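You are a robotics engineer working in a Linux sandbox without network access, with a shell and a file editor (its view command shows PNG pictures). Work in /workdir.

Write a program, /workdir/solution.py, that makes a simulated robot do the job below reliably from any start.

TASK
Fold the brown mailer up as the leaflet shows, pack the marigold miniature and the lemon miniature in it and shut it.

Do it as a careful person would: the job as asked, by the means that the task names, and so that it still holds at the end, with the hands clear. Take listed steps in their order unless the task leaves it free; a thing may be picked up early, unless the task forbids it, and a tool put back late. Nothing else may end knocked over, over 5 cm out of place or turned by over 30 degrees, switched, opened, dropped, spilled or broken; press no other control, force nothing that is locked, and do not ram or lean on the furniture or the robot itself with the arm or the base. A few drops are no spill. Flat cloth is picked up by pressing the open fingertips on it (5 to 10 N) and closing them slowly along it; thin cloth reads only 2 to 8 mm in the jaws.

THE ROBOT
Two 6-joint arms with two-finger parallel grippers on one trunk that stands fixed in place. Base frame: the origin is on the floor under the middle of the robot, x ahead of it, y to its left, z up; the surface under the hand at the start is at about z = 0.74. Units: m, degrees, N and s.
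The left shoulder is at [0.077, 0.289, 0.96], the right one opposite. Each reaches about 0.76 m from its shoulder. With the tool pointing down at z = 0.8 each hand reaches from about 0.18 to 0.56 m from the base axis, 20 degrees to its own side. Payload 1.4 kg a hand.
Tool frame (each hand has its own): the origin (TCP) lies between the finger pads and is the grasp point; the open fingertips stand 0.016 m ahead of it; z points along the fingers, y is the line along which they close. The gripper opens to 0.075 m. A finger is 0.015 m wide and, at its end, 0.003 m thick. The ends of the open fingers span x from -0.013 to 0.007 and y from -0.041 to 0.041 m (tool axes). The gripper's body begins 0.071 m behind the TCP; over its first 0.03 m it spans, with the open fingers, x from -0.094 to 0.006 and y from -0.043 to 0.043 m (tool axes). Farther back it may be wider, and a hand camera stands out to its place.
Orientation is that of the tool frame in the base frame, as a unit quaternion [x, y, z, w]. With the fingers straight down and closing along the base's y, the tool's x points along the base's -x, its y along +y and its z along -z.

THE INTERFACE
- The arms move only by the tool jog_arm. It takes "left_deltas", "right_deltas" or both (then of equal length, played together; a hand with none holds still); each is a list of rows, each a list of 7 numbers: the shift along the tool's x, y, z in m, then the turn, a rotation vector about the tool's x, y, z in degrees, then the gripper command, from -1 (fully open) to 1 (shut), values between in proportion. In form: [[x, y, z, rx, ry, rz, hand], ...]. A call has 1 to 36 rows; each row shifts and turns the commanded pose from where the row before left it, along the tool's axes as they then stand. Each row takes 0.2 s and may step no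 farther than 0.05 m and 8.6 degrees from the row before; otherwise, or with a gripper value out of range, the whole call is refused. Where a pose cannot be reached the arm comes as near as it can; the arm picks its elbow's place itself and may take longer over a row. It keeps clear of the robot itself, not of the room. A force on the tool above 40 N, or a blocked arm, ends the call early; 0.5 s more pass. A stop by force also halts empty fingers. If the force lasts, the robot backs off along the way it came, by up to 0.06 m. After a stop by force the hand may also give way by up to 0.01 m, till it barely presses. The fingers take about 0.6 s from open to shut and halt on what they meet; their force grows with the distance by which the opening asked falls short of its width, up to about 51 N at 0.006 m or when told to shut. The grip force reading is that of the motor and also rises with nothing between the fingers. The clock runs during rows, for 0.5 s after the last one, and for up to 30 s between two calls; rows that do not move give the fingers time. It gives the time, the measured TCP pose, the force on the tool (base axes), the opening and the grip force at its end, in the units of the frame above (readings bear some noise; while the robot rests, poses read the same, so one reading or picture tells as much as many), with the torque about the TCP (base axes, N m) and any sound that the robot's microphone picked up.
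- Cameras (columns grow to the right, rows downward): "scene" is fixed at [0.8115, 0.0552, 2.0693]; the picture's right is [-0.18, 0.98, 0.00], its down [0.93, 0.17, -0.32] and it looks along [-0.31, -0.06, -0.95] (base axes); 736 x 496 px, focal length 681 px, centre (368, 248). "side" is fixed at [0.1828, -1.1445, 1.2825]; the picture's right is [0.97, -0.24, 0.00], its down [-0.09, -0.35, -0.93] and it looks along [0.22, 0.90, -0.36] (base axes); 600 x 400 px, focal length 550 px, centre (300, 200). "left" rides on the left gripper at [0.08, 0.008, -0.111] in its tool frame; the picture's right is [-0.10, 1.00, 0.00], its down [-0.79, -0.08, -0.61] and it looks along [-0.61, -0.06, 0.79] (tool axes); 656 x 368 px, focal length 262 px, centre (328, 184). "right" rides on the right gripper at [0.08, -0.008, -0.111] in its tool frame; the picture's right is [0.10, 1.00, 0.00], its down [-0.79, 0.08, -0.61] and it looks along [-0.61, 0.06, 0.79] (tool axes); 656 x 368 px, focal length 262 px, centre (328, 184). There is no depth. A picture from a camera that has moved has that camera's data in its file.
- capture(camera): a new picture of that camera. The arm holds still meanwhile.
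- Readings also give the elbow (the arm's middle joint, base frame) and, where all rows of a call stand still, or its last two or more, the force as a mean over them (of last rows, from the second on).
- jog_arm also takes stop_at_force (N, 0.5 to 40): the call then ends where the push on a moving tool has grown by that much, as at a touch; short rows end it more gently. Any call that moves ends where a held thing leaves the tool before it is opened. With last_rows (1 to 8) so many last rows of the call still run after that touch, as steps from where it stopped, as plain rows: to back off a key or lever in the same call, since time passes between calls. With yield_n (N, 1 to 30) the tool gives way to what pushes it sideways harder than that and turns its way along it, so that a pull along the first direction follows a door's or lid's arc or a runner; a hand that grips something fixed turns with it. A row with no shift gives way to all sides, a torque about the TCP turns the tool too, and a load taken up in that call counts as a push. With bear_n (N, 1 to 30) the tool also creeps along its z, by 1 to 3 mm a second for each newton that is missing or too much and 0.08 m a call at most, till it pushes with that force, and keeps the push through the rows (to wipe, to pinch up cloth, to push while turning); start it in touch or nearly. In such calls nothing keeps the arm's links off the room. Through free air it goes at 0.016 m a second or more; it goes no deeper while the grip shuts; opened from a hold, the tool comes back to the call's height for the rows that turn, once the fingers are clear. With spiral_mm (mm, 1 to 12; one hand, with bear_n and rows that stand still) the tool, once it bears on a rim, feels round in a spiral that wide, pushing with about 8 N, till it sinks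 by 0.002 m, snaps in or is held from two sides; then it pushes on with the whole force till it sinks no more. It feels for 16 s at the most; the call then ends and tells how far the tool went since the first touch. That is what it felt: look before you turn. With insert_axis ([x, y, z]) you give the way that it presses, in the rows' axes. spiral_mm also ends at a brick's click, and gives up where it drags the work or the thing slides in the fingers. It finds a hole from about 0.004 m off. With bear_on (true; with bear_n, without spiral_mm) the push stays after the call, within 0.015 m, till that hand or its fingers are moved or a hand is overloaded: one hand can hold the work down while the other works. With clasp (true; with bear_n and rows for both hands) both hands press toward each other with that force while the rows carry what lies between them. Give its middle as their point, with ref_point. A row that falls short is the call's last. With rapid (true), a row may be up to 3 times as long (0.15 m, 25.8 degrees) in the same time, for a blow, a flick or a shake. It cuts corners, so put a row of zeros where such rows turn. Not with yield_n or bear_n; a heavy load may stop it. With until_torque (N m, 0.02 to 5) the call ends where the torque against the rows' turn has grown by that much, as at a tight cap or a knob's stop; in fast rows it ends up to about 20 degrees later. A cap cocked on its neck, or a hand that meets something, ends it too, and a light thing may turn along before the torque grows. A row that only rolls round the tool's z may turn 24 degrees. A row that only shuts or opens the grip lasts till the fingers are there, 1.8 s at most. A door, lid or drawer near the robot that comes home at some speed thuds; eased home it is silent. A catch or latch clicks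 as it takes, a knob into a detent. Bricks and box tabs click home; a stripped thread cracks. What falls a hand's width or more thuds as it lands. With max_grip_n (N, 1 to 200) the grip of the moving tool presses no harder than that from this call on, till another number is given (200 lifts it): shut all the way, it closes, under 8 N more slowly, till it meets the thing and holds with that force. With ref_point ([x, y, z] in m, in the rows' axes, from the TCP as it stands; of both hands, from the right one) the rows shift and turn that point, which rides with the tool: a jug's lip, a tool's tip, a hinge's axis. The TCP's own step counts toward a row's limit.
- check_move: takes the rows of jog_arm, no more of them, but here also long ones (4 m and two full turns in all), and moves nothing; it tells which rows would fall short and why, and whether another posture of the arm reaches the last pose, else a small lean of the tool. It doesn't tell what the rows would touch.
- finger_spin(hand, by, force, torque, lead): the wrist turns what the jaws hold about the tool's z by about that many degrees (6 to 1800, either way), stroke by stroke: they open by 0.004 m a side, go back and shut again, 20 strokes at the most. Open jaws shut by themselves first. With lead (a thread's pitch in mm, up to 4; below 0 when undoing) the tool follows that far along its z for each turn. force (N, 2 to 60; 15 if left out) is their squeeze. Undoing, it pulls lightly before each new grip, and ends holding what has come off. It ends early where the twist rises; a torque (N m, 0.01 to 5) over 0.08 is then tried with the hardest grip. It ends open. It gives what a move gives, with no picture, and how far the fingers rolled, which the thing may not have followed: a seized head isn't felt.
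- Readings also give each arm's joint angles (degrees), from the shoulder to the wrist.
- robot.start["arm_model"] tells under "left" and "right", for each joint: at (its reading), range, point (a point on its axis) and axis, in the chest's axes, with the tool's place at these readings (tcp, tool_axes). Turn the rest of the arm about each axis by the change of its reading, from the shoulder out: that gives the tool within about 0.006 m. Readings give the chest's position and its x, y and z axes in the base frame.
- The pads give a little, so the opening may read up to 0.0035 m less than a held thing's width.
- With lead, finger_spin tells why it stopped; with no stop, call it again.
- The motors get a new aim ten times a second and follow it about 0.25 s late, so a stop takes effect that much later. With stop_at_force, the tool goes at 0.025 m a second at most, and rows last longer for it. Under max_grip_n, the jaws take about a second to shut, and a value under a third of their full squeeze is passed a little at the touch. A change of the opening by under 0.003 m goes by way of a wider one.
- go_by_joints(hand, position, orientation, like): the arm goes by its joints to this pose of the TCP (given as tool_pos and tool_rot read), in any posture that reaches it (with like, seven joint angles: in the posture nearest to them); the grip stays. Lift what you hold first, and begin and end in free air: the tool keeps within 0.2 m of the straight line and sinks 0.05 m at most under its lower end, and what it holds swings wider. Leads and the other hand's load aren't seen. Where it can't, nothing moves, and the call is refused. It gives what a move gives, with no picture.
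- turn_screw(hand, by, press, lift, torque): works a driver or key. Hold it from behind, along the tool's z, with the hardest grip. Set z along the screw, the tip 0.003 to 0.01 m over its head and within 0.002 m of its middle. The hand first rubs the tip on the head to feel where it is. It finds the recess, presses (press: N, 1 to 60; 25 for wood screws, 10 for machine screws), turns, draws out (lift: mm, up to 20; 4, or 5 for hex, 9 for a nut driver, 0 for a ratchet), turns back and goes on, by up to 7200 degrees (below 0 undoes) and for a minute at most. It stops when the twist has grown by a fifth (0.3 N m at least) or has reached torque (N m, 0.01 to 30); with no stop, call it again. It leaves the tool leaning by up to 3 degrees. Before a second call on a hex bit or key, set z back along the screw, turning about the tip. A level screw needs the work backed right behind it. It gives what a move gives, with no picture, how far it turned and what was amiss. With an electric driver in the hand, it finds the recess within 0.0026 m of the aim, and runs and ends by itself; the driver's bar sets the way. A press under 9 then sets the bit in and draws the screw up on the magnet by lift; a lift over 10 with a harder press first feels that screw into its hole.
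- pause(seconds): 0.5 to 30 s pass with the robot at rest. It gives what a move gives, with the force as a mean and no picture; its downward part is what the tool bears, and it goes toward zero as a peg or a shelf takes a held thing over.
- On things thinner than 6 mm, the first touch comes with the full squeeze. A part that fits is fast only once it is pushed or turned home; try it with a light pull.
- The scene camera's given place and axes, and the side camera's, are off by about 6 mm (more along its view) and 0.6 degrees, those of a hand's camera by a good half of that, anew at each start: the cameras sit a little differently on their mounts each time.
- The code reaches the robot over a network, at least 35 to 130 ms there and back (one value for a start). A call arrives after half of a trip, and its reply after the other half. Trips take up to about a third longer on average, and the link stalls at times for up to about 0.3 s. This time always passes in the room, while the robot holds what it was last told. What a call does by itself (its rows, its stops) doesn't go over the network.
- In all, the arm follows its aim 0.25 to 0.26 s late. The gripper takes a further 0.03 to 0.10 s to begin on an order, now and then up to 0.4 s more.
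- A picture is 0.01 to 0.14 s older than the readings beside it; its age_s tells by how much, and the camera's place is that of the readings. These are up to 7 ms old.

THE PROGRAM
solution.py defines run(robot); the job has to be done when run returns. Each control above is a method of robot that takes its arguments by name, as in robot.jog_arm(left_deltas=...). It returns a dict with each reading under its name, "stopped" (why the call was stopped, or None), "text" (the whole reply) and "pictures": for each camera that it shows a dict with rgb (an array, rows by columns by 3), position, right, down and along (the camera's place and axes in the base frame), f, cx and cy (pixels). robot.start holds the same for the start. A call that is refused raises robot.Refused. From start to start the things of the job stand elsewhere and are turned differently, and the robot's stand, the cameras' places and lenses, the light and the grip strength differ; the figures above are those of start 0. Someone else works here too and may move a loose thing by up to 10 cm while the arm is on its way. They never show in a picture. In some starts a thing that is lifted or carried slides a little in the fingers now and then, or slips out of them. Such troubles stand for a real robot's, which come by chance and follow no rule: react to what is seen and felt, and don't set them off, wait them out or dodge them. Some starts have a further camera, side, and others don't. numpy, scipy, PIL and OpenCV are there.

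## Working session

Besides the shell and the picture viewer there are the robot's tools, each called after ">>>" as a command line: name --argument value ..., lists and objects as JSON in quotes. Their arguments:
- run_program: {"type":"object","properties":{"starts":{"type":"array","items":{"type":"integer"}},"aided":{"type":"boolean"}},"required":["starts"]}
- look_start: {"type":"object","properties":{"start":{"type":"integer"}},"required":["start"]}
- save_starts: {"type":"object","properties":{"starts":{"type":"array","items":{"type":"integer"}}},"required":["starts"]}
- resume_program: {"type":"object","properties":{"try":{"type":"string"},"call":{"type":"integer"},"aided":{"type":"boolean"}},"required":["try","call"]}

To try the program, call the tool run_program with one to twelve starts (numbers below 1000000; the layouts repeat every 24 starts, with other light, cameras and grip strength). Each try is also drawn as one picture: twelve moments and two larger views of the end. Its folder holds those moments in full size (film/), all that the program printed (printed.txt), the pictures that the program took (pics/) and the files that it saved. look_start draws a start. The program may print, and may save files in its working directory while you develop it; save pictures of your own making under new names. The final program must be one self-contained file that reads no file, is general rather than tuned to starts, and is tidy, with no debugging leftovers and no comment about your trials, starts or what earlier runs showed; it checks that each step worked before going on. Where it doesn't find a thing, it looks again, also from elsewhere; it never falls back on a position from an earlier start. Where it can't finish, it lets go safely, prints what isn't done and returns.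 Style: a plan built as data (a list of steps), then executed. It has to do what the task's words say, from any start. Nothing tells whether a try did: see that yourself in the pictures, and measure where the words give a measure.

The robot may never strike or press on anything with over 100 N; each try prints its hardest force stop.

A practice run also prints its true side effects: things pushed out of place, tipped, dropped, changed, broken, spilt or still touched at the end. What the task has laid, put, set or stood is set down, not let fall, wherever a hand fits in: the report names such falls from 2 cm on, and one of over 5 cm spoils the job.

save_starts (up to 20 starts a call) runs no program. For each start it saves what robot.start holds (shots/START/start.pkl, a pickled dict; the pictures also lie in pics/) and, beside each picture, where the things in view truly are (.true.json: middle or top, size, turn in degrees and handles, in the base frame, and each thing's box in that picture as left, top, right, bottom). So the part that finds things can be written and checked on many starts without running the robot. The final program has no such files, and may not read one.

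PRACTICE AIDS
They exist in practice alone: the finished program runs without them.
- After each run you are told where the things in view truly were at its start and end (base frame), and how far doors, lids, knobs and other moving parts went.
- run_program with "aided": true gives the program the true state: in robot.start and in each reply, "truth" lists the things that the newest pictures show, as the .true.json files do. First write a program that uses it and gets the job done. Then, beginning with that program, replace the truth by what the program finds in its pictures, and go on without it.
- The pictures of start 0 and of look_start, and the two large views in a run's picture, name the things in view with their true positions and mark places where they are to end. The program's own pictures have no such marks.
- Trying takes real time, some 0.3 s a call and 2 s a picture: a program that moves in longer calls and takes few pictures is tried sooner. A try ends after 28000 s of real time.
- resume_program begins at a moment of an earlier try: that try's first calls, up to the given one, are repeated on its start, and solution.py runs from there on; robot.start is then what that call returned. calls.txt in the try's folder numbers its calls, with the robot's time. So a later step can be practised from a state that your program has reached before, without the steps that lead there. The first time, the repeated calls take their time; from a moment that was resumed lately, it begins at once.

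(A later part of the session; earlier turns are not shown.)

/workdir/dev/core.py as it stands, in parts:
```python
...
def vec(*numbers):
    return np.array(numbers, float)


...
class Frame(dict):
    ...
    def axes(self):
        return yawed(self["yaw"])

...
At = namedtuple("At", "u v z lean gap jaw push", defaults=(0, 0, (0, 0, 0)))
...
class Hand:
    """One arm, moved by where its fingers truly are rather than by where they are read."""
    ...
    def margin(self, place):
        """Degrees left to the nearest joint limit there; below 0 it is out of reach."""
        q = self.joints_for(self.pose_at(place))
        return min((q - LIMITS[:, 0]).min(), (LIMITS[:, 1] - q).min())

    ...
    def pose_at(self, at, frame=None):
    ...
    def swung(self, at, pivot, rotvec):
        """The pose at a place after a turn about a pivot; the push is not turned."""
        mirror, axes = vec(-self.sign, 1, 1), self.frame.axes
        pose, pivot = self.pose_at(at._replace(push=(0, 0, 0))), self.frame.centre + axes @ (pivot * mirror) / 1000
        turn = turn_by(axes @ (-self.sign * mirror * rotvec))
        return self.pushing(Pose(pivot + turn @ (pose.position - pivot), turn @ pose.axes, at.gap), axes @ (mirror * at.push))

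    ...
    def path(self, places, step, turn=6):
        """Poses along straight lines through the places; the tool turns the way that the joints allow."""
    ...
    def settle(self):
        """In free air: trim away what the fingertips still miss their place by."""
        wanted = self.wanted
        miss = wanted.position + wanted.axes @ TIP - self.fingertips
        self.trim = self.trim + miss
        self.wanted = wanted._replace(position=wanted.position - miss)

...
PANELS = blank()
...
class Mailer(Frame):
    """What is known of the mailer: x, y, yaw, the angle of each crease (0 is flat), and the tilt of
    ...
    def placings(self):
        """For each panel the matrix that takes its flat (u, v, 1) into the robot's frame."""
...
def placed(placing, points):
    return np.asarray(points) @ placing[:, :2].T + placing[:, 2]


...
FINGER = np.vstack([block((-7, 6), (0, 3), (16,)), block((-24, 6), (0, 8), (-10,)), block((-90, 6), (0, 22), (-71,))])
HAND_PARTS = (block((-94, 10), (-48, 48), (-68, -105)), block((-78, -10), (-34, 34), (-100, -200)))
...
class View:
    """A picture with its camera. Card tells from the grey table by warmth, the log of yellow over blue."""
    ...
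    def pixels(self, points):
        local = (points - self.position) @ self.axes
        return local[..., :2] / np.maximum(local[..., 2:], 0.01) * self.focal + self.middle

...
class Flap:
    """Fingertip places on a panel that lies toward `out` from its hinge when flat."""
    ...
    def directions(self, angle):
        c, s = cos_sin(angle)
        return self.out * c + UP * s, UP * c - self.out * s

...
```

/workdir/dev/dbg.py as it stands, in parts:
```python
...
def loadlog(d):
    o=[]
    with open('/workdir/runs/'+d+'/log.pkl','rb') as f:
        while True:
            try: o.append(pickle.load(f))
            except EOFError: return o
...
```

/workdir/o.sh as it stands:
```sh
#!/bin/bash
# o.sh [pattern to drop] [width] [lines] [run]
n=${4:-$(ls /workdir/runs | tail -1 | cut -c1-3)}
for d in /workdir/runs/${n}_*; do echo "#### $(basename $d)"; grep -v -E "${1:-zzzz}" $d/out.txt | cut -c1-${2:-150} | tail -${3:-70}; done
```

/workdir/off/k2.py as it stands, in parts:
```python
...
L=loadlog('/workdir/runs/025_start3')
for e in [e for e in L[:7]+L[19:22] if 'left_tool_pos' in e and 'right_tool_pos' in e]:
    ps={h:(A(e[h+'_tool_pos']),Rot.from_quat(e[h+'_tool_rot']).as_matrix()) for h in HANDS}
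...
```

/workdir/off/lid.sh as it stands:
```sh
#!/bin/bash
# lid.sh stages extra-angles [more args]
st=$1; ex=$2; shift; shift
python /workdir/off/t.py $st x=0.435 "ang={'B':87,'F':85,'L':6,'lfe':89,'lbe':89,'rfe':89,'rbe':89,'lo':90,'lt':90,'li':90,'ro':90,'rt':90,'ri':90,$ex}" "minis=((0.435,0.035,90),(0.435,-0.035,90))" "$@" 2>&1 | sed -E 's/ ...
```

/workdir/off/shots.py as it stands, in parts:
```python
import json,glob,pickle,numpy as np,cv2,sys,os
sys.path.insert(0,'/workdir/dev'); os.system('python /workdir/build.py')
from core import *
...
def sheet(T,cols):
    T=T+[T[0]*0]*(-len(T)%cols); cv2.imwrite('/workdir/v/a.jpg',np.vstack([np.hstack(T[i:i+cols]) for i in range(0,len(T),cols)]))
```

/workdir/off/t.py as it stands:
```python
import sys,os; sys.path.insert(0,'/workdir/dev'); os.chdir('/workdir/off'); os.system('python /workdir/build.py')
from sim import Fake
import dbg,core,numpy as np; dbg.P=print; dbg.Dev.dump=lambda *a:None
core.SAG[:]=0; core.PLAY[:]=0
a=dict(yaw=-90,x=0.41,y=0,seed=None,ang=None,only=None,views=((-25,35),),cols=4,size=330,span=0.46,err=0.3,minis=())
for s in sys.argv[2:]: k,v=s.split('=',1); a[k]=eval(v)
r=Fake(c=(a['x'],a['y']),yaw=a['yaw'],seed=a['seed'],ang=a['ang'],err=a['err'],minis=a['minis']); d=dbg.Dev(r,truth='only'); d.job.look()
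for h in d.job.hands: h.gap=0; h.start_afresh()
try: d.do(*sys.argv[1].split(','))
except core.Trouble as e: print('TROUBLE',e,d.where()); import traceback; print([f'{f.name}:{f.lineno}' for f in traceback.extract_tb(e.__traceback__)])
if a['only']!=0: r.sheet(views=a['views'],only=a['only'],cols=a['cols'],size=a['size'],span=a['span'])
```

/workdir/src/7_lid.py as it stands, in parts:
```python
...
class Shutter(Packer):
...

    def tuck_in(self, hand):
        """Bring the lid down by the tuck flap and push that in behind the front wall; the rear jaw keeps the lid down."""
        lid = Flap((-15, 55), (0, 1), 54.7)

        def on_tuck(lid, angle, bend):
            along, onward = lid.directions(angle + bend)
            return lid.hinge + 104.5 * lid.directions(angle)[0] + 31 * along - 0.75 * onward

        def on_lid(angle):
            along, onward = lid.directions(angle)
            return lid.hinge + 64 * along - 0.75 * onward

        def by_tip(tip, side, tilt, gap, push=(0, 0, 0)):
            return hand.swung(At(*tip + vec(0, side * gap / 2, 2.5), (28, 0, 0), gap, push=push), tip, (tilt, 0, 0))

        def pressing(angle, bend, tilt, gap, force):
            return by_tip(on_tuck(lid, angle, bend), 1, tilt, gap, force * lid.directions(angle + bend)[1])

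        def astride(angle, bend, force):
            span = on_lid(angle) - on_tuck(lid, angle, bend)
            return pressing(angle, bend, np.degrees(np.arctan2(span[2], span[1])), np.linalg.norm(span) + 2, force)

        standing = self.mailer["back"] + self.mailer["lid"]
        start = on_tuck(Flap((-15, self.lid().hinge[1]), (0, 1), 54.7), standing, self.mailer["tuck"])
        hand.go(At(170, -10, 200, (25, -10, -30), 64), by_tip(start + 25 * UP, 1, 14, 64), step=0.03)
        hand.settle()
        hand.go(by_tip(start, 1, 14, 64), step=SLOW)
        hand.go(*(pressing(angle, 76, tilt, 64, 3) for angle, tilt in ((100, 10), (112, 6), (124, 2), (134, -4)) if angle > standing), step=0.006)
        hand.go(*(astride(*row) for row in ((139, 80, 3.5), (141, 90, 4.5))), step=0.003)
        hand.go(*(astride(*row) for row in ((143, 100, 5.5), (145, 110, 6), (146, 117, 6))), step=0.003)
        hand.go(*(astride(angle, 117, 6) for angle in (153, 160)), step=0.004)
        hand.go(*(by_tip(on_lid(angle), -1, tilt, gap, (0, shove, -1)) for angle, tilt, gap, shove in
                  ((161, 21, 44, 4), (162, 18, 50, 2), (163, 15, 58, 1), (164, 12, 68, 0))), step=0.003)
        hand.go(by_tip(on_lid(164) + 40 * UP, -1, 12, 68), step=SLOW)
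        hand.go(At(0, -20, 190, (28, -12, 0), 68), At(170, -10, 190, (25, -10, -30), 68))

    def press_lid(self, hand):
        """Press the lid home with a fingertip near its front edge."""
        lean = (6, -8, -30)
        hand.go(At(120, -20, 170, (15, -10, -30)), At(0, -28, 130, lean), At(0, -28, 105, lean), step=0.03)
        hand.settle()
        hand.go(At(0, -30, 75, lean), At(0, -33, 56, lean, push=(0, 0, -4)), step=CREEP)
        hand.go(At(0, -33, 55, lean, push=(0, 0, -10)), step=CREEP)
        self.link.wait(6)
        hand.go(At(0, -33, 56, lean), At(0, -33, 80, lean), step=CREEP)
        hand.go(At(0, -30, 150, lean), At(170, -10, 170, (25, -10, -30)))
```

>>> resume_program --try "069_start4" --call 352 --aided true

```text
start 4: the program ran to its end; ended at 755 s after 23 calls; force stops 0; side effects: none; picture: runs/071_start4/film.png
truly, at the start (base frame, m): brown mailer middle [0.454, 0.009, 0.741], turned -48.0 degrees; marigold miniature middle [0.494, 0.405, 0.748], turned 73.0 degrees; brown mailer inside top [0.457, 0.012, 0.742], turned -48.0 degrees; lemon miniature middle [0.462, -0.319, 0.748], turned -31.0 degrees; brown mailer front wall middle [0.394, -0.045, 0.741], turned to 0.0 degrees (shut 90.0, open 0.0); brown mailer left front ear middle [0.32, 0.038, 0.741], turned to -0.0 degrees (shut 90.0, open 0.0); brown mailer right front ear middle [0.47, -0.127, 0.741], turned to -0.0 degrees (shut 90.0, open 0.0); brown mailer left inner wall middle [0.335, 0.139, 0.741], turned to 0.0 degrees (shut 90.0, open 0.0); brown mailer left wall top middle [0.354, 0.118, 0.741], turned to 0.0 degrees (shut 90.0, open 0.0); brown mailer left outer wall middle [0.374, 0.096, 0.741], turned to -0.0 degrees (shut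 90.0, open 0.0); brown mailer left back ear middle [0.437, 0.145, 0.741], turned to 0.0 degrees (shut 90.0, open 0.0); brown mailer right outer wall middle [0.533, -0.078, 0.741], turned to -0.0 degrees (shut 90.0, open 0.0); brown mailer right wall top middle [0.553, -0.1, 0.741], turned to 0.0 degrees (shut 90.0, open 0.0); brown mailer right inner wall middle [0.572, -0.121, 0.741], turned to 0.0 degrees (shut 90.0, open 0.0); brown mailer back wall middle [0.513, 0.063, 0.741], turned to -0.0 degrees (shut 90.0, open 0.0); brown mailer left lid wing middle [0.504, 0.193, 0.741], turned to 0.0 degrees (shut 90.0, open 0.0)
truly, at the end (base frame, m): brown mailer middle [0.398, -0.008, 0.741], turned -79.0 degrees; marigold miniature middle [0.401, 0.032, 0.75], turned 102.0 degrees; brown mailer inside top [0.402, -0.008, 0.742], turned -79.0 degrees; lemon miniature middle [0.411, -0.041, 0.75], turned -79.0 degrees; brown mailer back wall middle [0.454, 0.003, 0.768], turned to 84.0 degrees (shut 90.0, open 0.0); brown mailer left back ear middle [0.413, 0.085, 0.769], turned to 89.4 degrees (shut 90.0, open 0.0); brown mailer lid middle [0.432, -0.002, 0.841], turned to 34.3 degrees (shut 90.0, open 0.0); brown mailer left inner wall middle [0.381, 0.076, 0.769], turned to 92.7 degrees (shut 90.0, open 0.0); brown mailer left outer wall middle [0.381, 0.081, 0.768], turned to 89.5 degrees (shut 90.0, open 0.0); brown mailer left wall top middle [0.381, 0.079, 0.795], turned to 87.5 degrees (shut 90.0, open 0.0); brown mailer left lid wing middle [0.398, 0.074, 0.833], turned to 94.4 degrees (shut 90.0, open 0.0); brown mailer right back ear middle [0.448, -0.089, 0.769], turned to 89.4 degrees (shut 90.0, open 0.0); brown mailer left front ear middle [0.349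, 0.072, 0.768], turned to 89.4 degrees (shut 90.0, open 0.0); brown mailer right inner wall middle [0.415, -0.093, 0.769], turned to 90.3 degrees (shut 90.0, open 0.0); brown mailer right outer wall middle [0.416, -0.098, 0.768], turned to 89.4 degrees (shut 90.0, open 0.0); brown mailer right lid wing middle [0.43, -0.084, 0.833], turned to 95.4 degrees (shut 90.0, open 0.0)
truly, parts that move: brown mailer front wall turns from 90 (shut) to 0 (open) degrees: 0 at the start, 0 to 85 on the way, 85 at the end; brown mailer left front ear turns from 90 (shut) to 0 (open) degrees: -0 at the start, -0 to 89.4 on the way, 89.4 at the end; brown mailer right front ear turns from 90 (shut) to 0 (open) degrees: -0 at the start, -0 to 89.4 on the way, 89.4 at the end; brown mailer left inner wall turns from 90 (shut) to 0 (open) degrees: 0 at the start, 0 to 92.8 on the way, 92.7 at the end; brown mailer left wall top turns from 90 (shut) to 0 (open) degrees: 0 at the start, 0 to 87.7 on the way, 87.5 at the end; brown mailer left outer wall turns from 90 (shut) to 0 (open) degrees: -0 at the start, -0 to 89.5 on the way, 89.5 at the end; brown mailer left back ear turns from 90 (shut) to 0 (open) degrees: 0 at the start, 0 to 89.4 on the way, 89.4 at the end; brown mailer right outer wall turns from 90 (shut) to 0 (open) degrees: -0 at the start, -0 to 89.4 on the way, 89.4 at the end
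```

```bash
cd /workdir; ./o.sh zzzz 190 60 071; sed -n 350,380p runs/071_start4/calls.txt | cut -c1-150
```

```text
#### 071_start4
[353 716s] back_up: F=85 B=84 T=52 lfe=89 lbe=89 lw=94 lo=90 lt=88 li=93 rfe=89 rbe=89 rw=96 ro=85 rt=84 ri=90 l(25 88 17.4) F(2 -9 3)
[354 718s] back_up:  box(1 -6 3 t0) l(26 61 12.1) F(-0 8 -4)
[355 719s] feel<hold_down:  box(1 -6 3 t0) l(26 61 12.2) F(-2 8 -4)
[356 720s] feel<hold_down:  box(1 -6 3 t0) l(25 62 10.2) F(3 -7 4)
[357 720s] feel<hold_down:  box(1 -6 3 t0) l(24 63 5.8) F(3 -7 4)
[358 721s] feel<hold_down:  box(1 -6 3 t0) l(24 63 3.0) F(3 -7 4)
[359 722s] feel<hold_down:  box(1 -6 3 t0) l(24 63 1.2) F(2 -7 5)
[360 723s] feel<hold_down:  box(1 -6 3 t0) l(23 63 -0.5) F(0 -0 3)
[361 724s] feel<hold_down:  box(1 -6 3 t0) l(24 63 -1.9) F(3 -10 6)
[362 725s] hold_down<back_up:  box(1 -6 3 t0) l(25 63 -5.0) F(-0 1 12)
== [362] back_up:left (0.428 -0.003 -87) F=85 B=84 T=52 lfe=89 lbe=89 lw=94 lo=90 lt=88 li=93 rfe=89 rbe=89 rw=96 ro=85 rt=84 ri=90 m(-39 9 10 y-180 t0) l(34 4 10 y-1 t0) real 19s
== [363] look (0.428 -0.003 -87) F=85 B=84 T=52 lfe=89 lbe=89 lw=94 lo=90 lt=88 li=93 rfe=89 rbe=89 rw=96 ro=85 rt=84 ri=90 m(-39 9 10 y-180 t0) l(34 4 10 y-1 t0) real 20s
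[364 729s] tuck_in:  r(-14 72 214.3) F(4 -8 -3) o64.1
[365 730s] tuck_in: T=59 r(-14 76 192.1) F(-1 -1 3) o64.1
[366 735s] tuck_in: L=51 T=75 ro=89 rt=89 r(-14 -8 115.1) F(4 -8 -0) o64.1
[367 737s] tuck_in: L=59 T=86 box(-1 5 1 t0) r(-14 -11 98.6) F(-4 7 0) o54.2
[368 739s] tuck_in: T=124 box(-1 5 1 t0) r(-16 0 96.6) F(-3 5 1) o42.0
[369 742s] tuck_in: T=128 box(-2 5 1 t0) r(-19 -2 86.6) F(-3 3 -1) o41.3
[370 746s] tuck_in: L=71 T=88 box(-1 -2 1 t0) r(-18 -29 74.0) F(4 -4 5) o68.5
[371 747s] tuck_in: L=44 T=70 box(1 -20 8 t0) r(-17 -39 109.1) F(-0 1 -3) o68.2
[372 751s] tuck_in: L=34 box(1 -21 8 t0) r(171 -11 190.9) F(1 -6 -2) o68.2
== [372] tuck_in:right (0.407 -0.005 -79) F=85 B=84 L=34 T=70 lfe=89 lbe=89 lw=94 lo=90 lt=88 li=93 rfe=89 rbe=89 rw=95 ro=89 rt=90 ri=90 m(-39 11 10 y-179 t0) l(35 6 10 y0 t0) real 76s
[373 754s]  wait:  box(1 -21 8 t0)
== [374] look (0.407 -0.005 -79) F=85 B=84 L=34 T=70 lfe=89 lbe=89 lw=94 lo=90 lt=88 li=93 rfe=89 rbe=89 rw=95 ro=89 rt=90 ri=90 m(-39 11 10 y-179 t0) l(35 6 10 y0 t0) real 81s
NOT MET {'T': 80, 'L': 55}
HALT
350 709.8 s jog_arm
351 712.1 s jog_arm
352 712.2 s capture
353 716.5 s jog_arm
354 717.9 s jog_arm
355 718.7 s jog_arm
356 719.5 s jog_arm
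357 720.3 s jog_arm
358 721.1 s jog_arm
359 721.9 s jog_arm
360 722.7 s jog_arm
361 723.5 s jog_arm
362 725.4 s jog_arm
363 725.5 s capture
364 728.7 s jog_arm
365 730.1 s jog_arm
366 734.9 s jog_arm
367 737.1 s jog_arm
368 739.2 s jog_arm
369 741.5 s jog_arm
370 745.5 s jog_arm
371 747.3 s jog_arm
372 750.7 s jog_arm
373 754.3 s pause
374 754.4 s capture
375 754.5 s capture
```

View /workdir/runs/071_start4/film.png

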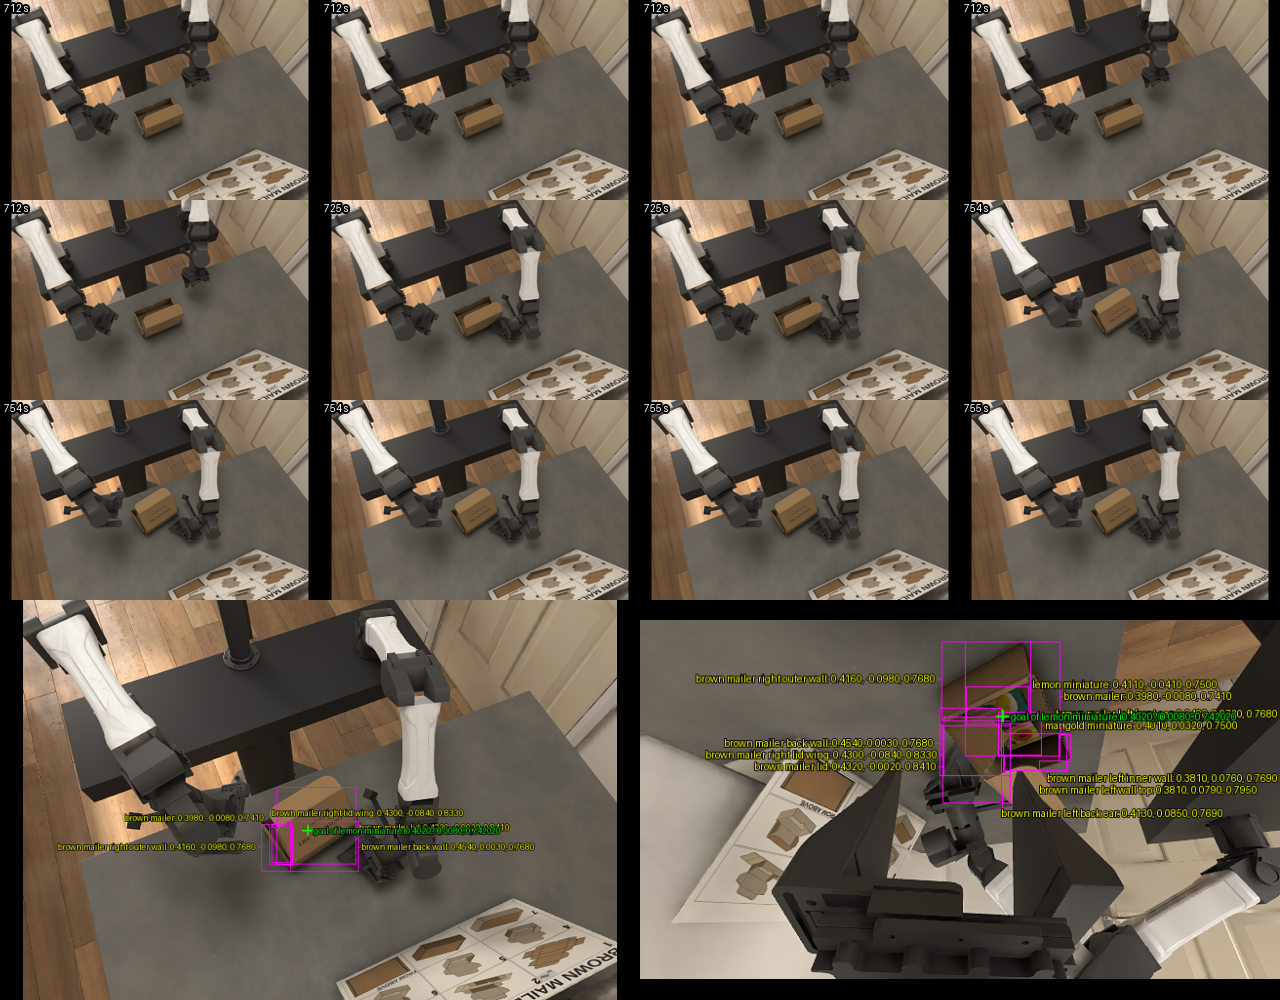

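```bash
cd /workdir; python - <<'E'
s=open('src/7_lid.py').read()
i=s.index("    def tuck_in"); k=s.index("    def press_lid")
s=s[:i]+'''    def tuck_in(self, hand):
        """Bring the lid down by the tuck flap, squeeze that past square and lower it in behind the front wall.
        The rear jaw keeps the lid down while the front one lets go."""
        lid = Flap((-15, 57), (0, 1), 54.7)

        def on_tuck(lid, angle, bend):
            along, onward = lid.directions(angle + bend)
            return lid.hinge + 104.5 * lid.directions(angle)[0] + 31 * along - 0.75 * onward

        def on_lid(angle):
            along, onward = lid.directions(angle)
            return lid.hinge + 64 * along - 0.75 * onward

        def by_tip(tip, side, tilt, gap, push=(0, 0, 0)):
            return hand.swung(At(*tip + vec(0, side * gap / 2, 2.5), (28, 0, 0), gap, push=push), tip, (tilt, 0, 0))

        def pressing(angle, bend, tilt, gap, force, weight=0):
            return by_tip(on_tuck(lid, angle, bend), 1, tilt, gap, force * lid.directions(angle + bend)[1] + weight * lid.directions(angle)[1])

        def astride(angle, bend, *forces):
            span = on_lid(angle) - on_tuck(lid, angle, bend)
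            return pressing(angle, bend, np.degrees(np.arctan2(span[2], span[1])), np.linalg.norm(span) + 2, *forces)

        standing = self.mailer["back"] + self.mailer["lid"]
        start = on_tuck(Flap((-15, self.lid().hinge[1]), (0, 1), 54.7), standing, self.mailer["tuck"])
        hand.go(At(170, -10, 200, (25, -10, -30), 64), by_tip(start + 25 * UP, 1, 14, 64), step=0.03)
        hand.settle()
        hand.go(by_tip(start, 1, 14, 64), step=SLOW)
        hand.go(*(pressing(angle, 76, tilt, 64, 3) for angle, tilt in ((100, 10), (112, 6), (124, 2), (134, -4)) if angle > standing), step=0.006)
        hand.go(*(astride(*row) for row in ((139, 80, 3.5), (141, 90, 4.5))), step=0.003)
        hand.go(*(astride(*row) for row in ((143, 100, 4.5), (145, 110, 4), (146, 115, 3))), step=0.003)
        hand.go(*(astride(angle, 115, 1.5, 2) for angle in (152, 158, 163)), step=0.004)
        hand.go(*(by_tip(on_lid(angle), -1, tilt, gap, (0, 0, -3)) for angle, tilt, gap in
                  ((165, 22, 44), (167, 16, 48), (169, 10, 54), (170, 5, 61), (171, 1, 68))), step=0.003)
        hand.go(by_tip(on_lid(171) + 40 * UP, -1, 1, 68), step=SLOW)
        hand.go(At(0, -20, 190, (28, -12, 0), 68), At(170, -10, 190, (25, -10, -30), 68))

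'''+s[k:]
open('src/7_lid.py','w').write(s)
E
for mu in 0.8 1.1 1.5; do echo MU $mu; MU=$mu off/lid.sh back_up:left,tuck_in:right "'lw':92,'rw':92,'T':52" only=0 | tail -8; done
```

```text
MU 0.8
[10 20s] tuck_in: B=91 L=48 T=64 box(-2 -0 1 t0) r(-17 -13 116.4) F(3 -8 2) o64.1  l.f:table=14 r.f:T=4 | gap66 lim(37, 'r')
[11 22s] tuck_in: B=88 L=62 T=71 box(-0 0 3 t0) r(-13 -22 97.8) F(-3 2 2) o54.3  l.f:table=15 r.f:T=5 l.f:B=2 | gap66 lim(37, 'r')
[12 24s] tuck_in: L=71 T=83 box(2 1 5 t0) r(-9 -28 85.5) F(-2 -1 2) o42.8  l.f:table=16 l.f:B=3 r.f:T=7 | gap72 lim(50, 'r')
[13 26s] tuck_in: F=92 L=82 box(-0 1 5 t0) r(-13 -35 65.8) F(4 -12 20) o42.7  l.f:table=19 l.f:B=18 r.f:T=50 | gap80 lim(57, 'r')
[14 29s] tuck_in: B=91 L=79 T=53 box(-2 1 4 t0) r(-17 -37 67.4) F(3 -6 2) o67.9  l.f:table=18 l.f:B=10 r.f:T=20 r.f:L=13 | gap68 lim(56, 'r')
[15 30s] tuck_in: L=53 box(-2 1 4 t0) r(-15 -39 108.1) F(-0 1 -3) o68.0  l.f:table=15 r.f:L=2 r.f:T=1 | gap67 lim(49, 'r')
[16 34s] tuck_in: L=45 box(-2 1 4 t0) r(169 -10 190.4) F(-1 0 -3) o68.0  l.f:table=15 r.f:T=0 | gap82 lim(35, 'r')
== [16] tuck_in:right (0.436 0.002 -86) F=90 B=89 L=45 T=53 lw=92 rw=92  real 10s
MU 1.1
[10 20s] tuck_in: B=91 L=44 T=74 box(-2 -0 1 t0) r(-17 -13 116.2) F(3 -8 3) o64.1  l.f:table=15 l.f:B=1 r.f:T=4 | gap66 lim(37, 'r')
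[11 22s] tuck_in: B=88 L=56 T=84 box(-1 0 2 t0) r(-13 -20 98.2) F(-3 2 2) o54.3  l.f:table=15 r.f:T=5 l.f:B=1 | gap67 lim(37, 'r')
[12 24s] tuck_in: L=64 T=99 box(1 1 4 t0) r(-11 -24 87.1) F(-2 -1 2) o42.8  l.f:table=16 l.f:B=3 r.f:T=6 r.f:L=1 | gap71 lim(50, 'r')
[13 26s] tuck_in: L=80 box(-2 0 2 t0) r(-15 -32 62.2) F(-2 -2 2) o42.7  l.f:table=15 l.f:B=3 r.f:T=6 r.f:L=4 | gap77 lim(57, 'r')
[14 29s] tuck_in: T=91 box(-4 0 3 t0) r(-17 -37 68.9) F(4 -6 5) o67.9  l.f:table=16 l.f:B=3 r.f:T=4 r.f:L=8 | gap68 lim(56, 'r')
[15 30s] tuck_in:  box(-4 0 3 t0) r(-15 -40 107.8) F(-1 1 -3) o68.0  l.f:table=15 r.f:L=4 | gap67 lim(49, 'r')
[16 34s] tuck_in:  box(-4 0 3 t0) r(169 -10 190.4) F(-1 0 -3) o68.0  l.f:table=15 | gap82 lim(35, 'r')
== [16] tuck_in:right (0.435 0.004 -87) F=83 B=87 L=82 T=91 lw=92 rw=92  real 10s
MU 1.5
[10 20s] tuck_in: B=91 L=42 T=78 box(-3 -0 1 t0) r(-16 -13 116.0) F(4 -8 2) o64.1  l.f:table=15 l.f:B=1 l.f:L=0 r.f:T=4 | gap67 lim(37, 'r')
[11 22s] tuck_in: L=53 T=89 box(-1 0 2 t0) r(-14 -20 98.3) F(-3 2 2) o54.3  l.f:table=15 r.f:T=5 l.f:B=2 | gap67 lim(37, 'r')
[12 24s] tuck_in: B=88 L=60 T=105 box(-1 0 2 t0) r(-13 -22 89.1) F(-1 -3 4) o42.8  l.f:table=15 l.f:B=4 r.f:T=6 r.f:L=3 | gap70 lim(50, 'r')
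[13 26s] tuck_in: L=78 box(-1 0 3 t0) r(-12 -28 64.0) F(1 -4 5) o42.9  l.f:table=16 l.f:B=4 r.f:L=10 r.f:T=6 | gap75 lim(57, 'r')
[14 29s] tuck_in: L=81 T=91 box(-6 0 3 t0) r(-18 -42 70.8) F(4 -7 9) o67.8  l.f:table=16 l.f:B=7 r.f:L=11 r.f:T=6 | gap72 lim(56, 'r')
[15 30s] tuck_in:  box(-6 0 3 t0) r(-18 -42 108.3) F(-1 1 -3) o68.0  l.f:table=15 l.f:B=2 r.f:L=7 | gap70 lim(49, 'r')
[16 34s] tuck_in:  box(-6 0 3 t0) r(169 -10 190.4) F(-1 0 -3) o68.0  l.f:table=15 | gap82 lim(35, 'r')
== [16] tuck_in:right (0.435 0.006 -87) F=83 B=87 L=81 T=91 lw=92 rw=92  real 10s
```

>>> resume_program --try "069_start4" --call 352 --aided true

```text
start 4: the program ran to its end; ended at 784 s after 30 calls; force stops 0; side effects: none; picture: runs/072_start4/film.png
truly, at the start (base frame, m): brown mailer middle [0.454, 0.009, 0.741], turned -48.0 degrees; marigold miniature middle [0.494, 0.405, 0.748], turned 73.0 degrees; brown mailer inside top [0.457, 0.012, 0.742], turned -48.0 degrees; lemon miniature middle [0.462, -0.319, 0.748], turned -31.0 degrees; brown mailer front wall middle [0.394, -0.045, 0.741], turned to 0.0 degrees (shut 90.0, open 0.0); brown mailer left front ear middle [0.32, 0.038, 0.741], turned to -0.0 degrees (shut 90.0, open 0.0); brown mailer right front ear middle [0.47, -0.127, 0.741], turned to -0.0 degrees (shut 90.0, open 0.0); brown mailer left inner wall middle [0.335, 0.139, 0.741], turned to 0.0 degrees (shut 90.0, open 0.0); brown mailer left wall top middle [0.354, 0.118, 0.741], turned to 0.0 degrees (shut 90.0, open 0.0); brown mailer left outer wall middle [0.374, 0.096, 0.741], turned to -0.0 degrees (shut 90.0, open 0.0); brown mailer left back ear middle [0.437, 0.145, 0.741], turned to 0.0 degrees (shut 90.0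, open 0.0); brown mailer right outer wall middle [0.533, -0.078, 0.741], turned to -0.0 degrees (shut 90.0, open 0.0); brown mailer right wall top middle [0.553, -0.1, 0.741], turned to 0.0 degrees (shut 90.0, open 0.0); brown mailer right inner wall middle [0.572, -0.121, 0.741], turned to 0.0 degrees (shut 90.0, open 0.0); brown mailer back wall middle [0.513, 0.063, 0.741], turned to -0.0 degrees (shut 90.0, open 0.0); brown mailer left lid wing middle [0.504, 0.193, 0.741], turned to 0.0 degrees (shut 90.0, open 0.0)
truly, at the end (base frame, m): brown mailer middle [0.407, -0.009, 0.741], turned -84.0 degrees; marigold miniature middle [0.414, 0.03, 0.75], turned 96.0 degrees; lemon miniature middle [0.415, -0.042, 0.75], turned -85.0 degrees; brown mailer left wall top middle [0.398, 0.08, 0.795], turned to 87.5 degrees (shut 90.0, open 0.0); brown mailer left outer wall middle [0.398, 0.082, 0.768], turned to 89.5 degrees (shut 90.0, open 0.0); brown mailer left inner wall middle [0.398, 0.077, 0.769], turned to 92.7 degrees (shut 90.0, open 0.0); brown mailer left lid wing middle [0.405, 0.072, 0.773], turned to 94.4 degrees (shut 90.0, open 0.0); brown mailer left front ear middle [0.366, 0.076, 0.768], turned to 89.4 degrees (shut 90.0, open 0.0); brown mailer right wall top middle [0.416, -0.097, 0.795], turned to 89.0 degrees (shut 90.0, open 0.0); brown mailer right outer wall middle [0.416, -0.099, 0.768], turned to 89.4 degrees (shut 90.0, open 0.0); brown mailer right front ear middle [0.383, -0.1, 0.768], turned to 89.4 degrees (shut 90.0, open 0.0); brown mailer right lid wing middle [0.421, -0.088, 0.773], turned to 95.5 degrees (shut 90.0, open 0.0); brown mailer right inner wall middle [0.416, -0.094, 0.769], turned to 90.3 degrees (shut 90.0,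 open 0.0); brown mailer right back ear middle [0.449, -0.094, 0.769], turned to 89.4 degrees (shut 90.0, open 0.0); brown mailer lid middle [0.414, -0.008, 0.793], turned to 98.3 degrees (shut 90.0, open 0.0); brown mailer back wall middle [0.463, -0.003, 0.768], turned to 84.0 degrees (shut 90.0, open 0.0)
truly, parts that move: brown mailer front wall turns from 90 (shut) to 0 (open) degrees: 0 at the start, 0 to 85 on the way, 84.8 at the end; brown mailer left front ear turns from 90 (shut) to 0 (open) degrees: -0 at the start, -0 to 89.4 on the way, 89.4 at the end; brown mailer right front ear turns from 90 (shut) to 0 (open) degrees: -0 at the start, -0 to 89.4 on the way, 89.4 at the end; brown mailer left inner wall turns from 90 (shut) to 0 (open) degrees: 0 at the start, 0 to 92.8 on the way, 92.7 at the end; brown mailer left wall top turns from 90 (shut) to 0 (open) degrees: 0 at the start, 0 to 87.7 on the way, 87.5 at the end; brown mailer left outer wall turns from 90 (shut) to 0 (open) degrees: -0 at the start, -0 to 89.5 on the way, 89.5 at the end; brown mailer left back ear turns from 90 (shut) to 0 (open) degrees: 0 at the start, 0 to 89.4 on the way, 89.4 at the end; brown mailer right outer wall turns from 90 (shut) to 0 (open) degrees: -0 at the start, -0 to 89.4 on the way, 89.4 at the end
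```

```bash
cd /workdir; ./o.sh 'feel|back_up' 190 60
```

```text
#### 072_start4
== [359] look (0.429 -0.003 -87) F=85 B=84 T=52 lfe=89 lbe=89 lw=94 lo=90 lt=88 li=93 rfe=89 rbe=89 rw=96 ro=85 rt=84 ri=90 m(-39 9 10 y-180 t0) l(34 4 10 y-1 t0) real 16s
[360 725s] tuck_in:  r(-15 72 215.6) F(5 -8 -3) o64.1
[361 727s] tuck_in: T=61 r(-12 76 189.8) F(-1 2 3) o64.1
[362 732s] tuck_in: L=53 T=73 ro=90 rt=89 r(-12 -5 115.6) F(3 -8 0) o64.1
[363 734s] tuck_in: L=60 T=87 box(0 2 0 t0) r(-12 -13 97.3) F(-3 6 1) o54.3
[364 735s] tuck_in: L=66 T=108 r(-12 -14 89.3) F(-3 5 -0) o41.9
[365 738s] tuck_in: L=85 T=94 r(-12 -28 62.7) F(-3 2 0) o41.7
[366 740s] tuck_in: T=89 box(1 -4 0 t0) r(-14 -34 68.1) F(3 -4 2) o68.0
[367 742s] tuck_in:  box(2 -8 0 t0) r(-15 -40 106.0) F(-0 1 -4) o67.9
[368 746s] tuck_in:  box(2 -8 0 t0) r(172 -9 189.9) F(-0 -7 -2) o67.9
== [368] tuck_in:right (0.421 -0.005 -87) F=85 B=84 L=86 T=88 lfe=89 lbe=89 lw=94 lo=90 lt=88 li=93 rfe=89 rbe=89 rw=96 ro=89 rt=89 ri=90 m(-38 10 10 y-180 t0) l(34 4 10 y-1 t0) real 67s
[369 749s]  wait:  box(2 -8 0 t0)
== [370] look (0.421 -0.005 -87) F=85 B=84 L=86 T=88 lfe=89 lbe=89 lw=94 lo=90 lt=88 li=93 rfe=89 rbe=89 rw=96 ro=89 rt=89 ri=90 m(-38 10 10 y-180 t0) l(34 4 10 y-1 t0) real 73s
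[372 752s] press_lid:  r(3 -30 106.3) F(-0 -0 2)
[373 754s] press_lid: L=98 T=80 r(-1 -30 53.8) F(1 0 3)
[374 756s] press_lid:  r(-1 -31 52.6) F(-2 5 11)
[375 762s] press_lid wait: 
[376 764s] press_lid:  r(-1 -29 78.2) F(1 -0 -3)
[377 768s] press_lid:  r(168 -9 168.0) F(-1 6 1)
== [377] press_lid:right (0.420 -0.005 -87) F=85 B=84 L=98 T=80 lfe=89 lbe=89 lw=94 lo=90 lt=88 li=93 rfe=89 rbe=89 rw=96 ro=89 rt=89 ri=90 m(-37 11 10 y-180 t0) l(34 5 10 y-1 t0) real 105s
[378 770s] ease_off<leave_back:  box(1 -5 3 t0) l(25 63 17.3) F(-2 6 -4)
[379 773s] leave_back: L=93 box(1 -5 3 t0) l(187 11 92.4) F(1 5 -2)
== [379] leave_back:left (0.416 -0.006 -84) F=85 B=85 L=93 T=80 lfe=89 lbe=89 lw=94 lo=90 lt=88 li=93 rfe=89 rbe=89 rw=96 ro=89 rt=89 ri=90 m(-38 11 10 y-180 t0) l(34 5 10 y-1 t0) real 113s
[380 784s]  wait:  box(1 -5 3 t0)
== [381] look (0.416 -0.006 -84) F=85 B=85 L=93 T=80 lfe=89 lbe=89 lw=94 lo=90 lt=88 li=93 rfe=89 rbe=89 rw=96 ro=89 rt=89 ri=90 m(-38 11 10 y-180 t0) l(34 5 10 y-1 t0) real 126s
```

View /workdir/runs/072_start4/film.png

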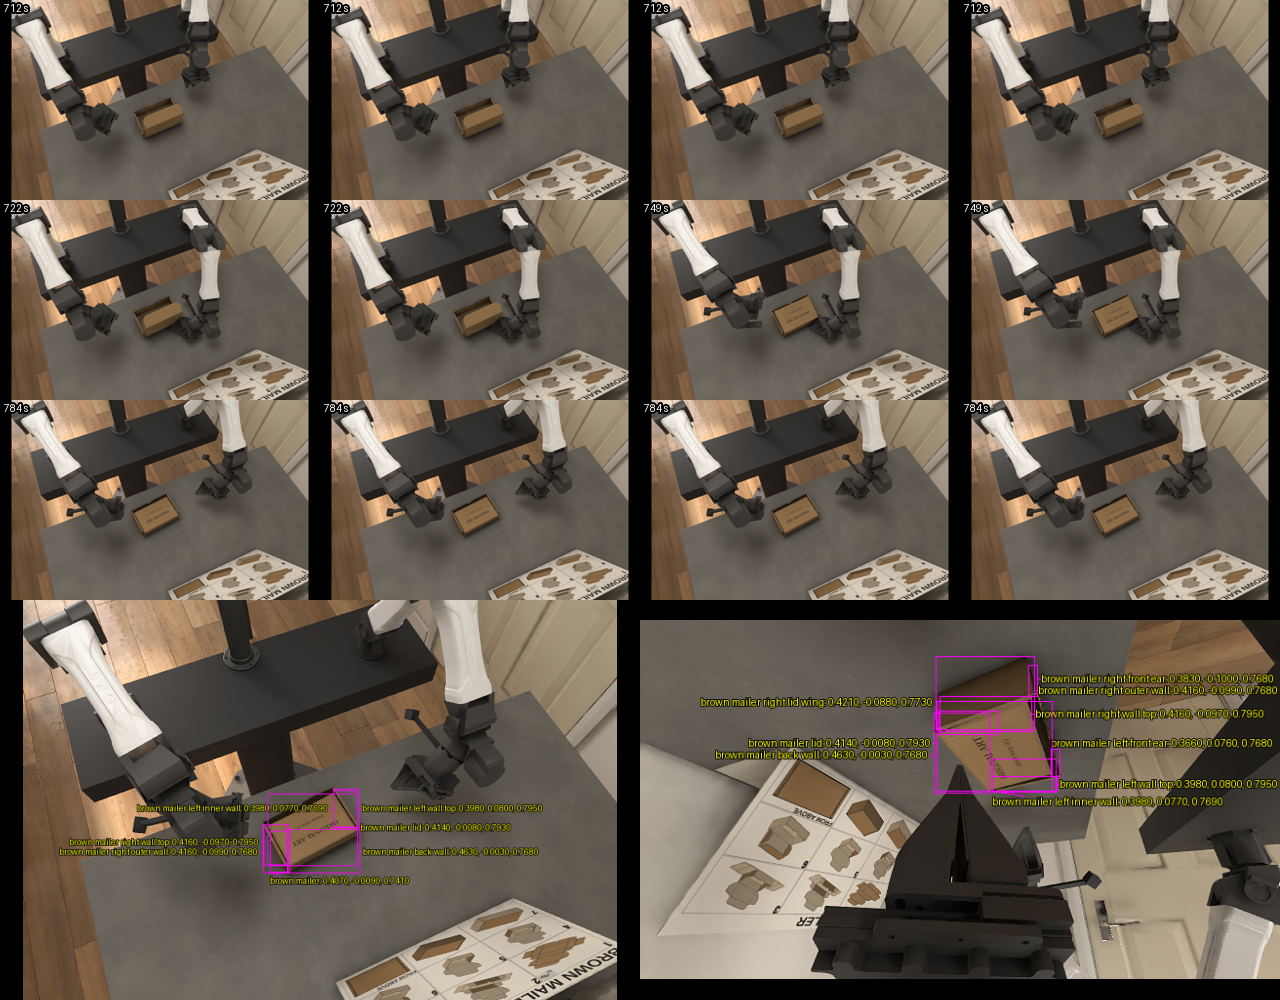

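```bash
cd /workdir; python - <<'E'
import sys; sys.path.insert(0,'dev')
from dbg import *
L=loadlog('072_start4')
e=L[-1]
for t in e['readings']['truth']: print(t)
E
python -c "
import json,glob
f=sorted(glob.glob('/workdir/shots/4/pics/*scene*.true.json'))
print(f); 
for t in json.load(open(f[0])): print(t) if isinstance(t,dict) and ('goal' in t['name'] or 'inside' in t['name'] or 'miniature' in t['name']) else None
" 2>&1 | cut -c1-600
```

```text
{'name': 'brown mailer', 'centre': [0.407, -0.009, 0.741], 'size': [0.181, 0.107, 0.002], 'yaw': -84.0, 'tilt': 0, 'foot_top_z': [0.74, 0.742]}
{'name': 'marigold miniature', 'centre': [0.414, 0.03, 0.75], 'size': [0.052, 0.074, 0.016], 'yaw': 96.0, 'tilt': 0, 'foot_top_z': [0.742, 0.758]}
{'name': 'brown mailer inside', 'top': [0.411, -0.008, 0.742], 'size': [0.142, 0.081], 'yaw': -84.0}
{'name': 'lemon miniature', 'centre': [0.415, -0.042, 0.75], 'size': [0.052, 0.074, 0.016], 'yaw': -85.0, 'tilt': 0, 'foot_top_z': [0.742, 0.758]}
{'name': 'brown mailer left wall top', 'centre': [0.398, 0.08, 0.795], 'moves': 'turns', 'axis': [1.0, 0.1, 0.0], 'pivot': [0.398, 0.082, 0.795], 'now': 87.5, 'shut_open': [90.0, 0.0]}
{'name': 'brown mailer left outer wall', 'centre': [0.398, 0.082, 0.768], 'moves': 'turns', 'axis': [1.0, 0.1, 0.0], 'pivot': [0.398, 0.082, 0.741], 'now': 89.5, 'shut_open': [90.0, 0.0]}
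{'name': 'brown mailer left back ear', 'centre': [0.431, 0.083, 0.769], 'handles': [[0.413, 0.081, 0.767]], 'moves': 'turns', 'axis': [0.1, 0.01, 0.99], 'pivot': [0.454, 0.085, 0.768], 'now': 89.4, 'shut_open': [90.0, 0.0]}
{'name': 'brown mailer left inner wall', 'centre': [0.398, 0.077, 0.769], 'handles': [[0.398, 0.077, 0.75]], 'moves': 'turns', 'axis': [1.0, 0.1, 0.0], 'pivot': [0.398, 0.077, 0.795], 'now': 92.7, 'shut_open': [90.0, 0.0]}
{'name': 'brown mailer left lid wing', 'centre': [0.405, 0.072, 0.773], 'handles': [[0.395, 0.07, 0.754]], 'moves': 'turns', 'axis': [-0.99, -0.1, -0.04], 'pivot': [0.406, 0.074, 0.793], 'now': 94.4, 'shut_open': [90.0, 0.0]}
{'name': 'brown mailer left front ear', 'centre': [0.366, 0.076, 0.768], 'handles': [[0.384, 0.078, 0.766]], 'moves': 'turns', 'axis': [0.09, 0.01, -1.0], 'pivot': [0.343, 0.074, 0.768], 'now': 89.4, 'shut_open': [90.0, 0.0]}
{'name': 'brown mailer right wall top', 'centre': [0.416, -0.097, 0.795], 'moves': 'turns', 'axis': [-1.0, -0.1, 0.0], 'pivot': [0.416, -0.1, 0.795], 'now': 89.0, 'shut_open': [90.0, 0.0]}
{'name': 'brown mailer right outer wall', 'centre': [0.416, -0.099, 0.768], 'moves': 'turns', 'axis': [-1.0, -0.1, 0.0], 'pivot': [0.416, -0.099, 0.741], 'now': 89.4, 'shut_open': [90.0, 0.0]}
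{'name': 'brown mailer right front ear', 'centre': [0.383, -0.1, 0.768], 'handles': [[0.402, -0.099, 0.766]], 'moves': 'turns', 'axis': [-0.09, -0.01, 1.0], 'pivot': [0.36, -0.102, 0.768], 'now': 89.4, 'shut_open': [90.0, 0.0]}
{'name': 'brown mailer right lid wing', 'centre': [0.421, -0.088, 0.773], 'handles': [[0.41, -0.088, 0.754]], 'moves': 'turns', 'axis': [0.99, 0.1, 0.04], 'pivot': [0.423, -0.09, 0.793], 'now': 95.5, 'shut_open': [90.0, 0.0]}
{'name': 'brown mailer right inner wall', 'centre': [0.416, -0.094, 0.769], 'handles': [[0.415, -0.094, 0.75]], 'moves': 'turns', 'axis': [-1.0, -0.1, 0.0], 'pivot': [0.416, -0.095, 0.795], 'now': 90.3, 'shut_open': [90.0, 0.0]}
{'name': 'brown mailer right back ear', 'centre': [0.449, -0.094, 0.769], 'handles': [[0.43, -0.096, 0.767]], 'moves': 'turns', 'axis': [-0.1, -0.01, -0.99], 'pivot': [0.472, -0.091, 0.768], 'now': 89.4, 'shut_open': [90.0, 0.0]}
['/workdir/shots/4/pics/000_scene.true.json']
```

```bash
cd /workdir; cat off/replay.py off/shots.py build.py | cut -c1-200; cat > off/sb.py <<'E'
import sys; sys.path.insert(0,'/workdir/dev')
from core import *
class L: hands=[]; readings={'right_tool_pos':[0.3,-0.2,0.95],'right_tool_rot':[0,1,0,0],'right_opening':0}
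m=Mailer(dict(x=0.42,y=0,yaw=-90,back=86,front=86)); h=Hand(L,'right',m)
cam=np.column_stack([[0.10,1,0],[-0.79,0.08,-0.61],[-0.61,0.06,0.79]])
def cv(at):
    p=h.pose_at(at); pos=p.position+p.axes@vec(.08,-.008,-.111); A=p.axes@cam
    return p,View(dict(rgb=np.zeros((368,656,3),'u1'),position=pos,right=A[:,0],down=A[:,1],along=A[:,2],f=262,cx=328,cy=184))
T=[]
for at in (At(200,-30,110,(25,-10,-70)),At(200,-20,90,(32,-10,-100)),At(210,-20,100,(35,-10,-60)),At(220,-10,110,(30,-10,-30)),At(220,-30,110,(20,-10,-45)),At(230,-20,120,(30,-15,-45))):
    p,v=cv(at); im=np.zeros((368,656,3),'u1'); pl=m.placings()
    for n,pa in PANELS.items(): cv2.polylines(im,[v.pixels(placed(pl[n],pa.outline)).astype('i4')],1,(90,160,220))
    for part in [FINGER*vec(1,k,1) for k in(1,-1)]+[HAND_PARTS[0]]: cv2.fillConvexPoly(im,cv2.convexHull(np.clip(v.pixels(part@p.axes.T+p.position),-3000,3000).astype('i4')),(80,80,80))
    cv2.putText(im,f'{at[:4]} m={h.margin(at):.0f} cam{np.round(1000*m.axes.T@(v.position-m.centre))}',(5,15),0,.5,(255,255,255)); T.append(im)
cv2.imwrite('/workdir/v/a.jpg',cv2.resize(np.vstack([np.hstack(T[i:i+2]) for i in(0,2,4)]),None,fx=.8,fy=.8))
E
python build.py; python off/sb.py
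```

```text
"rebuild the views of a logged run"
import sys,os,glob,json; sys.path.insert(0,'/workdir/off')
from shots import *
import dbg,core
from PIL import Image
np.set_printoptions(precision=3,suppress=True,linewidth=200)
def captures(run):
    L=[e for e in dbg.loadlog(run) if e['control']=='capture']
    F=[f for f in sorted(glob.glob(f'/workdir/runs/{run}/pics/*.png')) if not os.path.basename(f).startswith('000')]
    out=[]; k=0
    for e in L:
        while k<len(F) and not F[k].endswith(e['camera']+'.png'): k+=1
        if k<len(F): out.append((e,F[k])); k+=1
    return out
def job_of(e):
    j=dbg.JOB[0](type('R',(),dict(start={'pictures':{},**e['readings']})))
    j.mailer.update(e['mailer']); vars(j).update(e['job'])
    for h in j.hands: vars(h).update(e['hands'][h.name])
    return j
def view_of(e,f):
    j=job_of(e); c=json.load(open(f[:-4]+'.json')); c['rgb']=np.asarray(Image.open(f).convert('RGB'))
    j.link.call=lambda *a,**k:{'pictures':{e['camera']:c}}
    return j,core.Watcher.view(j,e['camera'])
def overlay(v,m,col=(0,255,0),im=None,k=1):
    im=cv2.resize(v.rgb[...,::-1],None,fx=k,fy=k,interpolation=cv2.INTER_CUBIC) if im is None else im; pl=Mailer(m).placings()
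    for n,p in PANELS.items(): cv2.polylines(im,[np.round(((v.pixels(placed(pl[n],p.outline))+0.5)*k-0.5)*8).astype('i4')],True,col,1,cv2.LINE_AA,3)
    return im
import json,glob,pickle,numpy as np,cv2,sys,os
sys.path.insert(0,'/workdir/dev'); os.system('python /workdir/build.py')
from core import *
def shot(s,cam='scene'):
    st=pickle.load(open(f'/workdir/shots/{s}/start.pkl','rb'))
    tr=json.load(open(f'/workdir/shots/{s}/pics/000_{cam}.true.json'))
    return st,[v for v in tr.values() if isinstance(v,list)][0]
def sheet(T,cols):
    T=T+[T[0]*0]*(-len(T)%cols); cv2.imwrite('/workdir/v/a.jpg',np.vstack([np.hstack(T[i:i+cols]) for i in range(0,len(T),cols)]))
import glob
open('/workdir/dev/core.py','w').write(''.join(open(f).read() for f in sorted(glob.glob('/workdir/src/[0-9]*.py'))))
```

View /workdir/v/a.jpg

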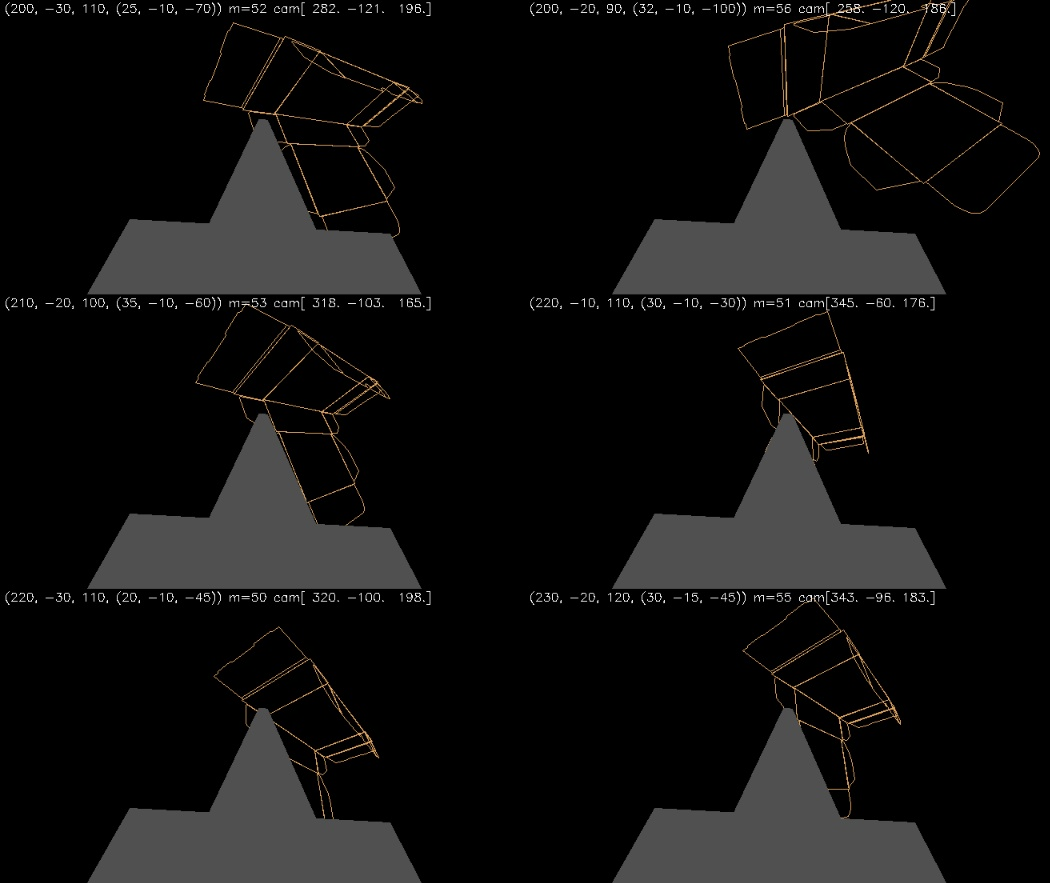

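```bash
cd /workdir; sed -i 's/^for at in .*/for at in (At(200,-20,100,(20,-10,-95)),At(220,10,110,(20,-8,-95)),At(230,30,110,(25,-5,-90)),At(230,40,120,(15,-5,-95)),At(240,40,100,(30,0,-90)),At(220,20,130,(20,-10,-90))):/' off/sb.py; python off/sb.py
```

```text
(no output)
```

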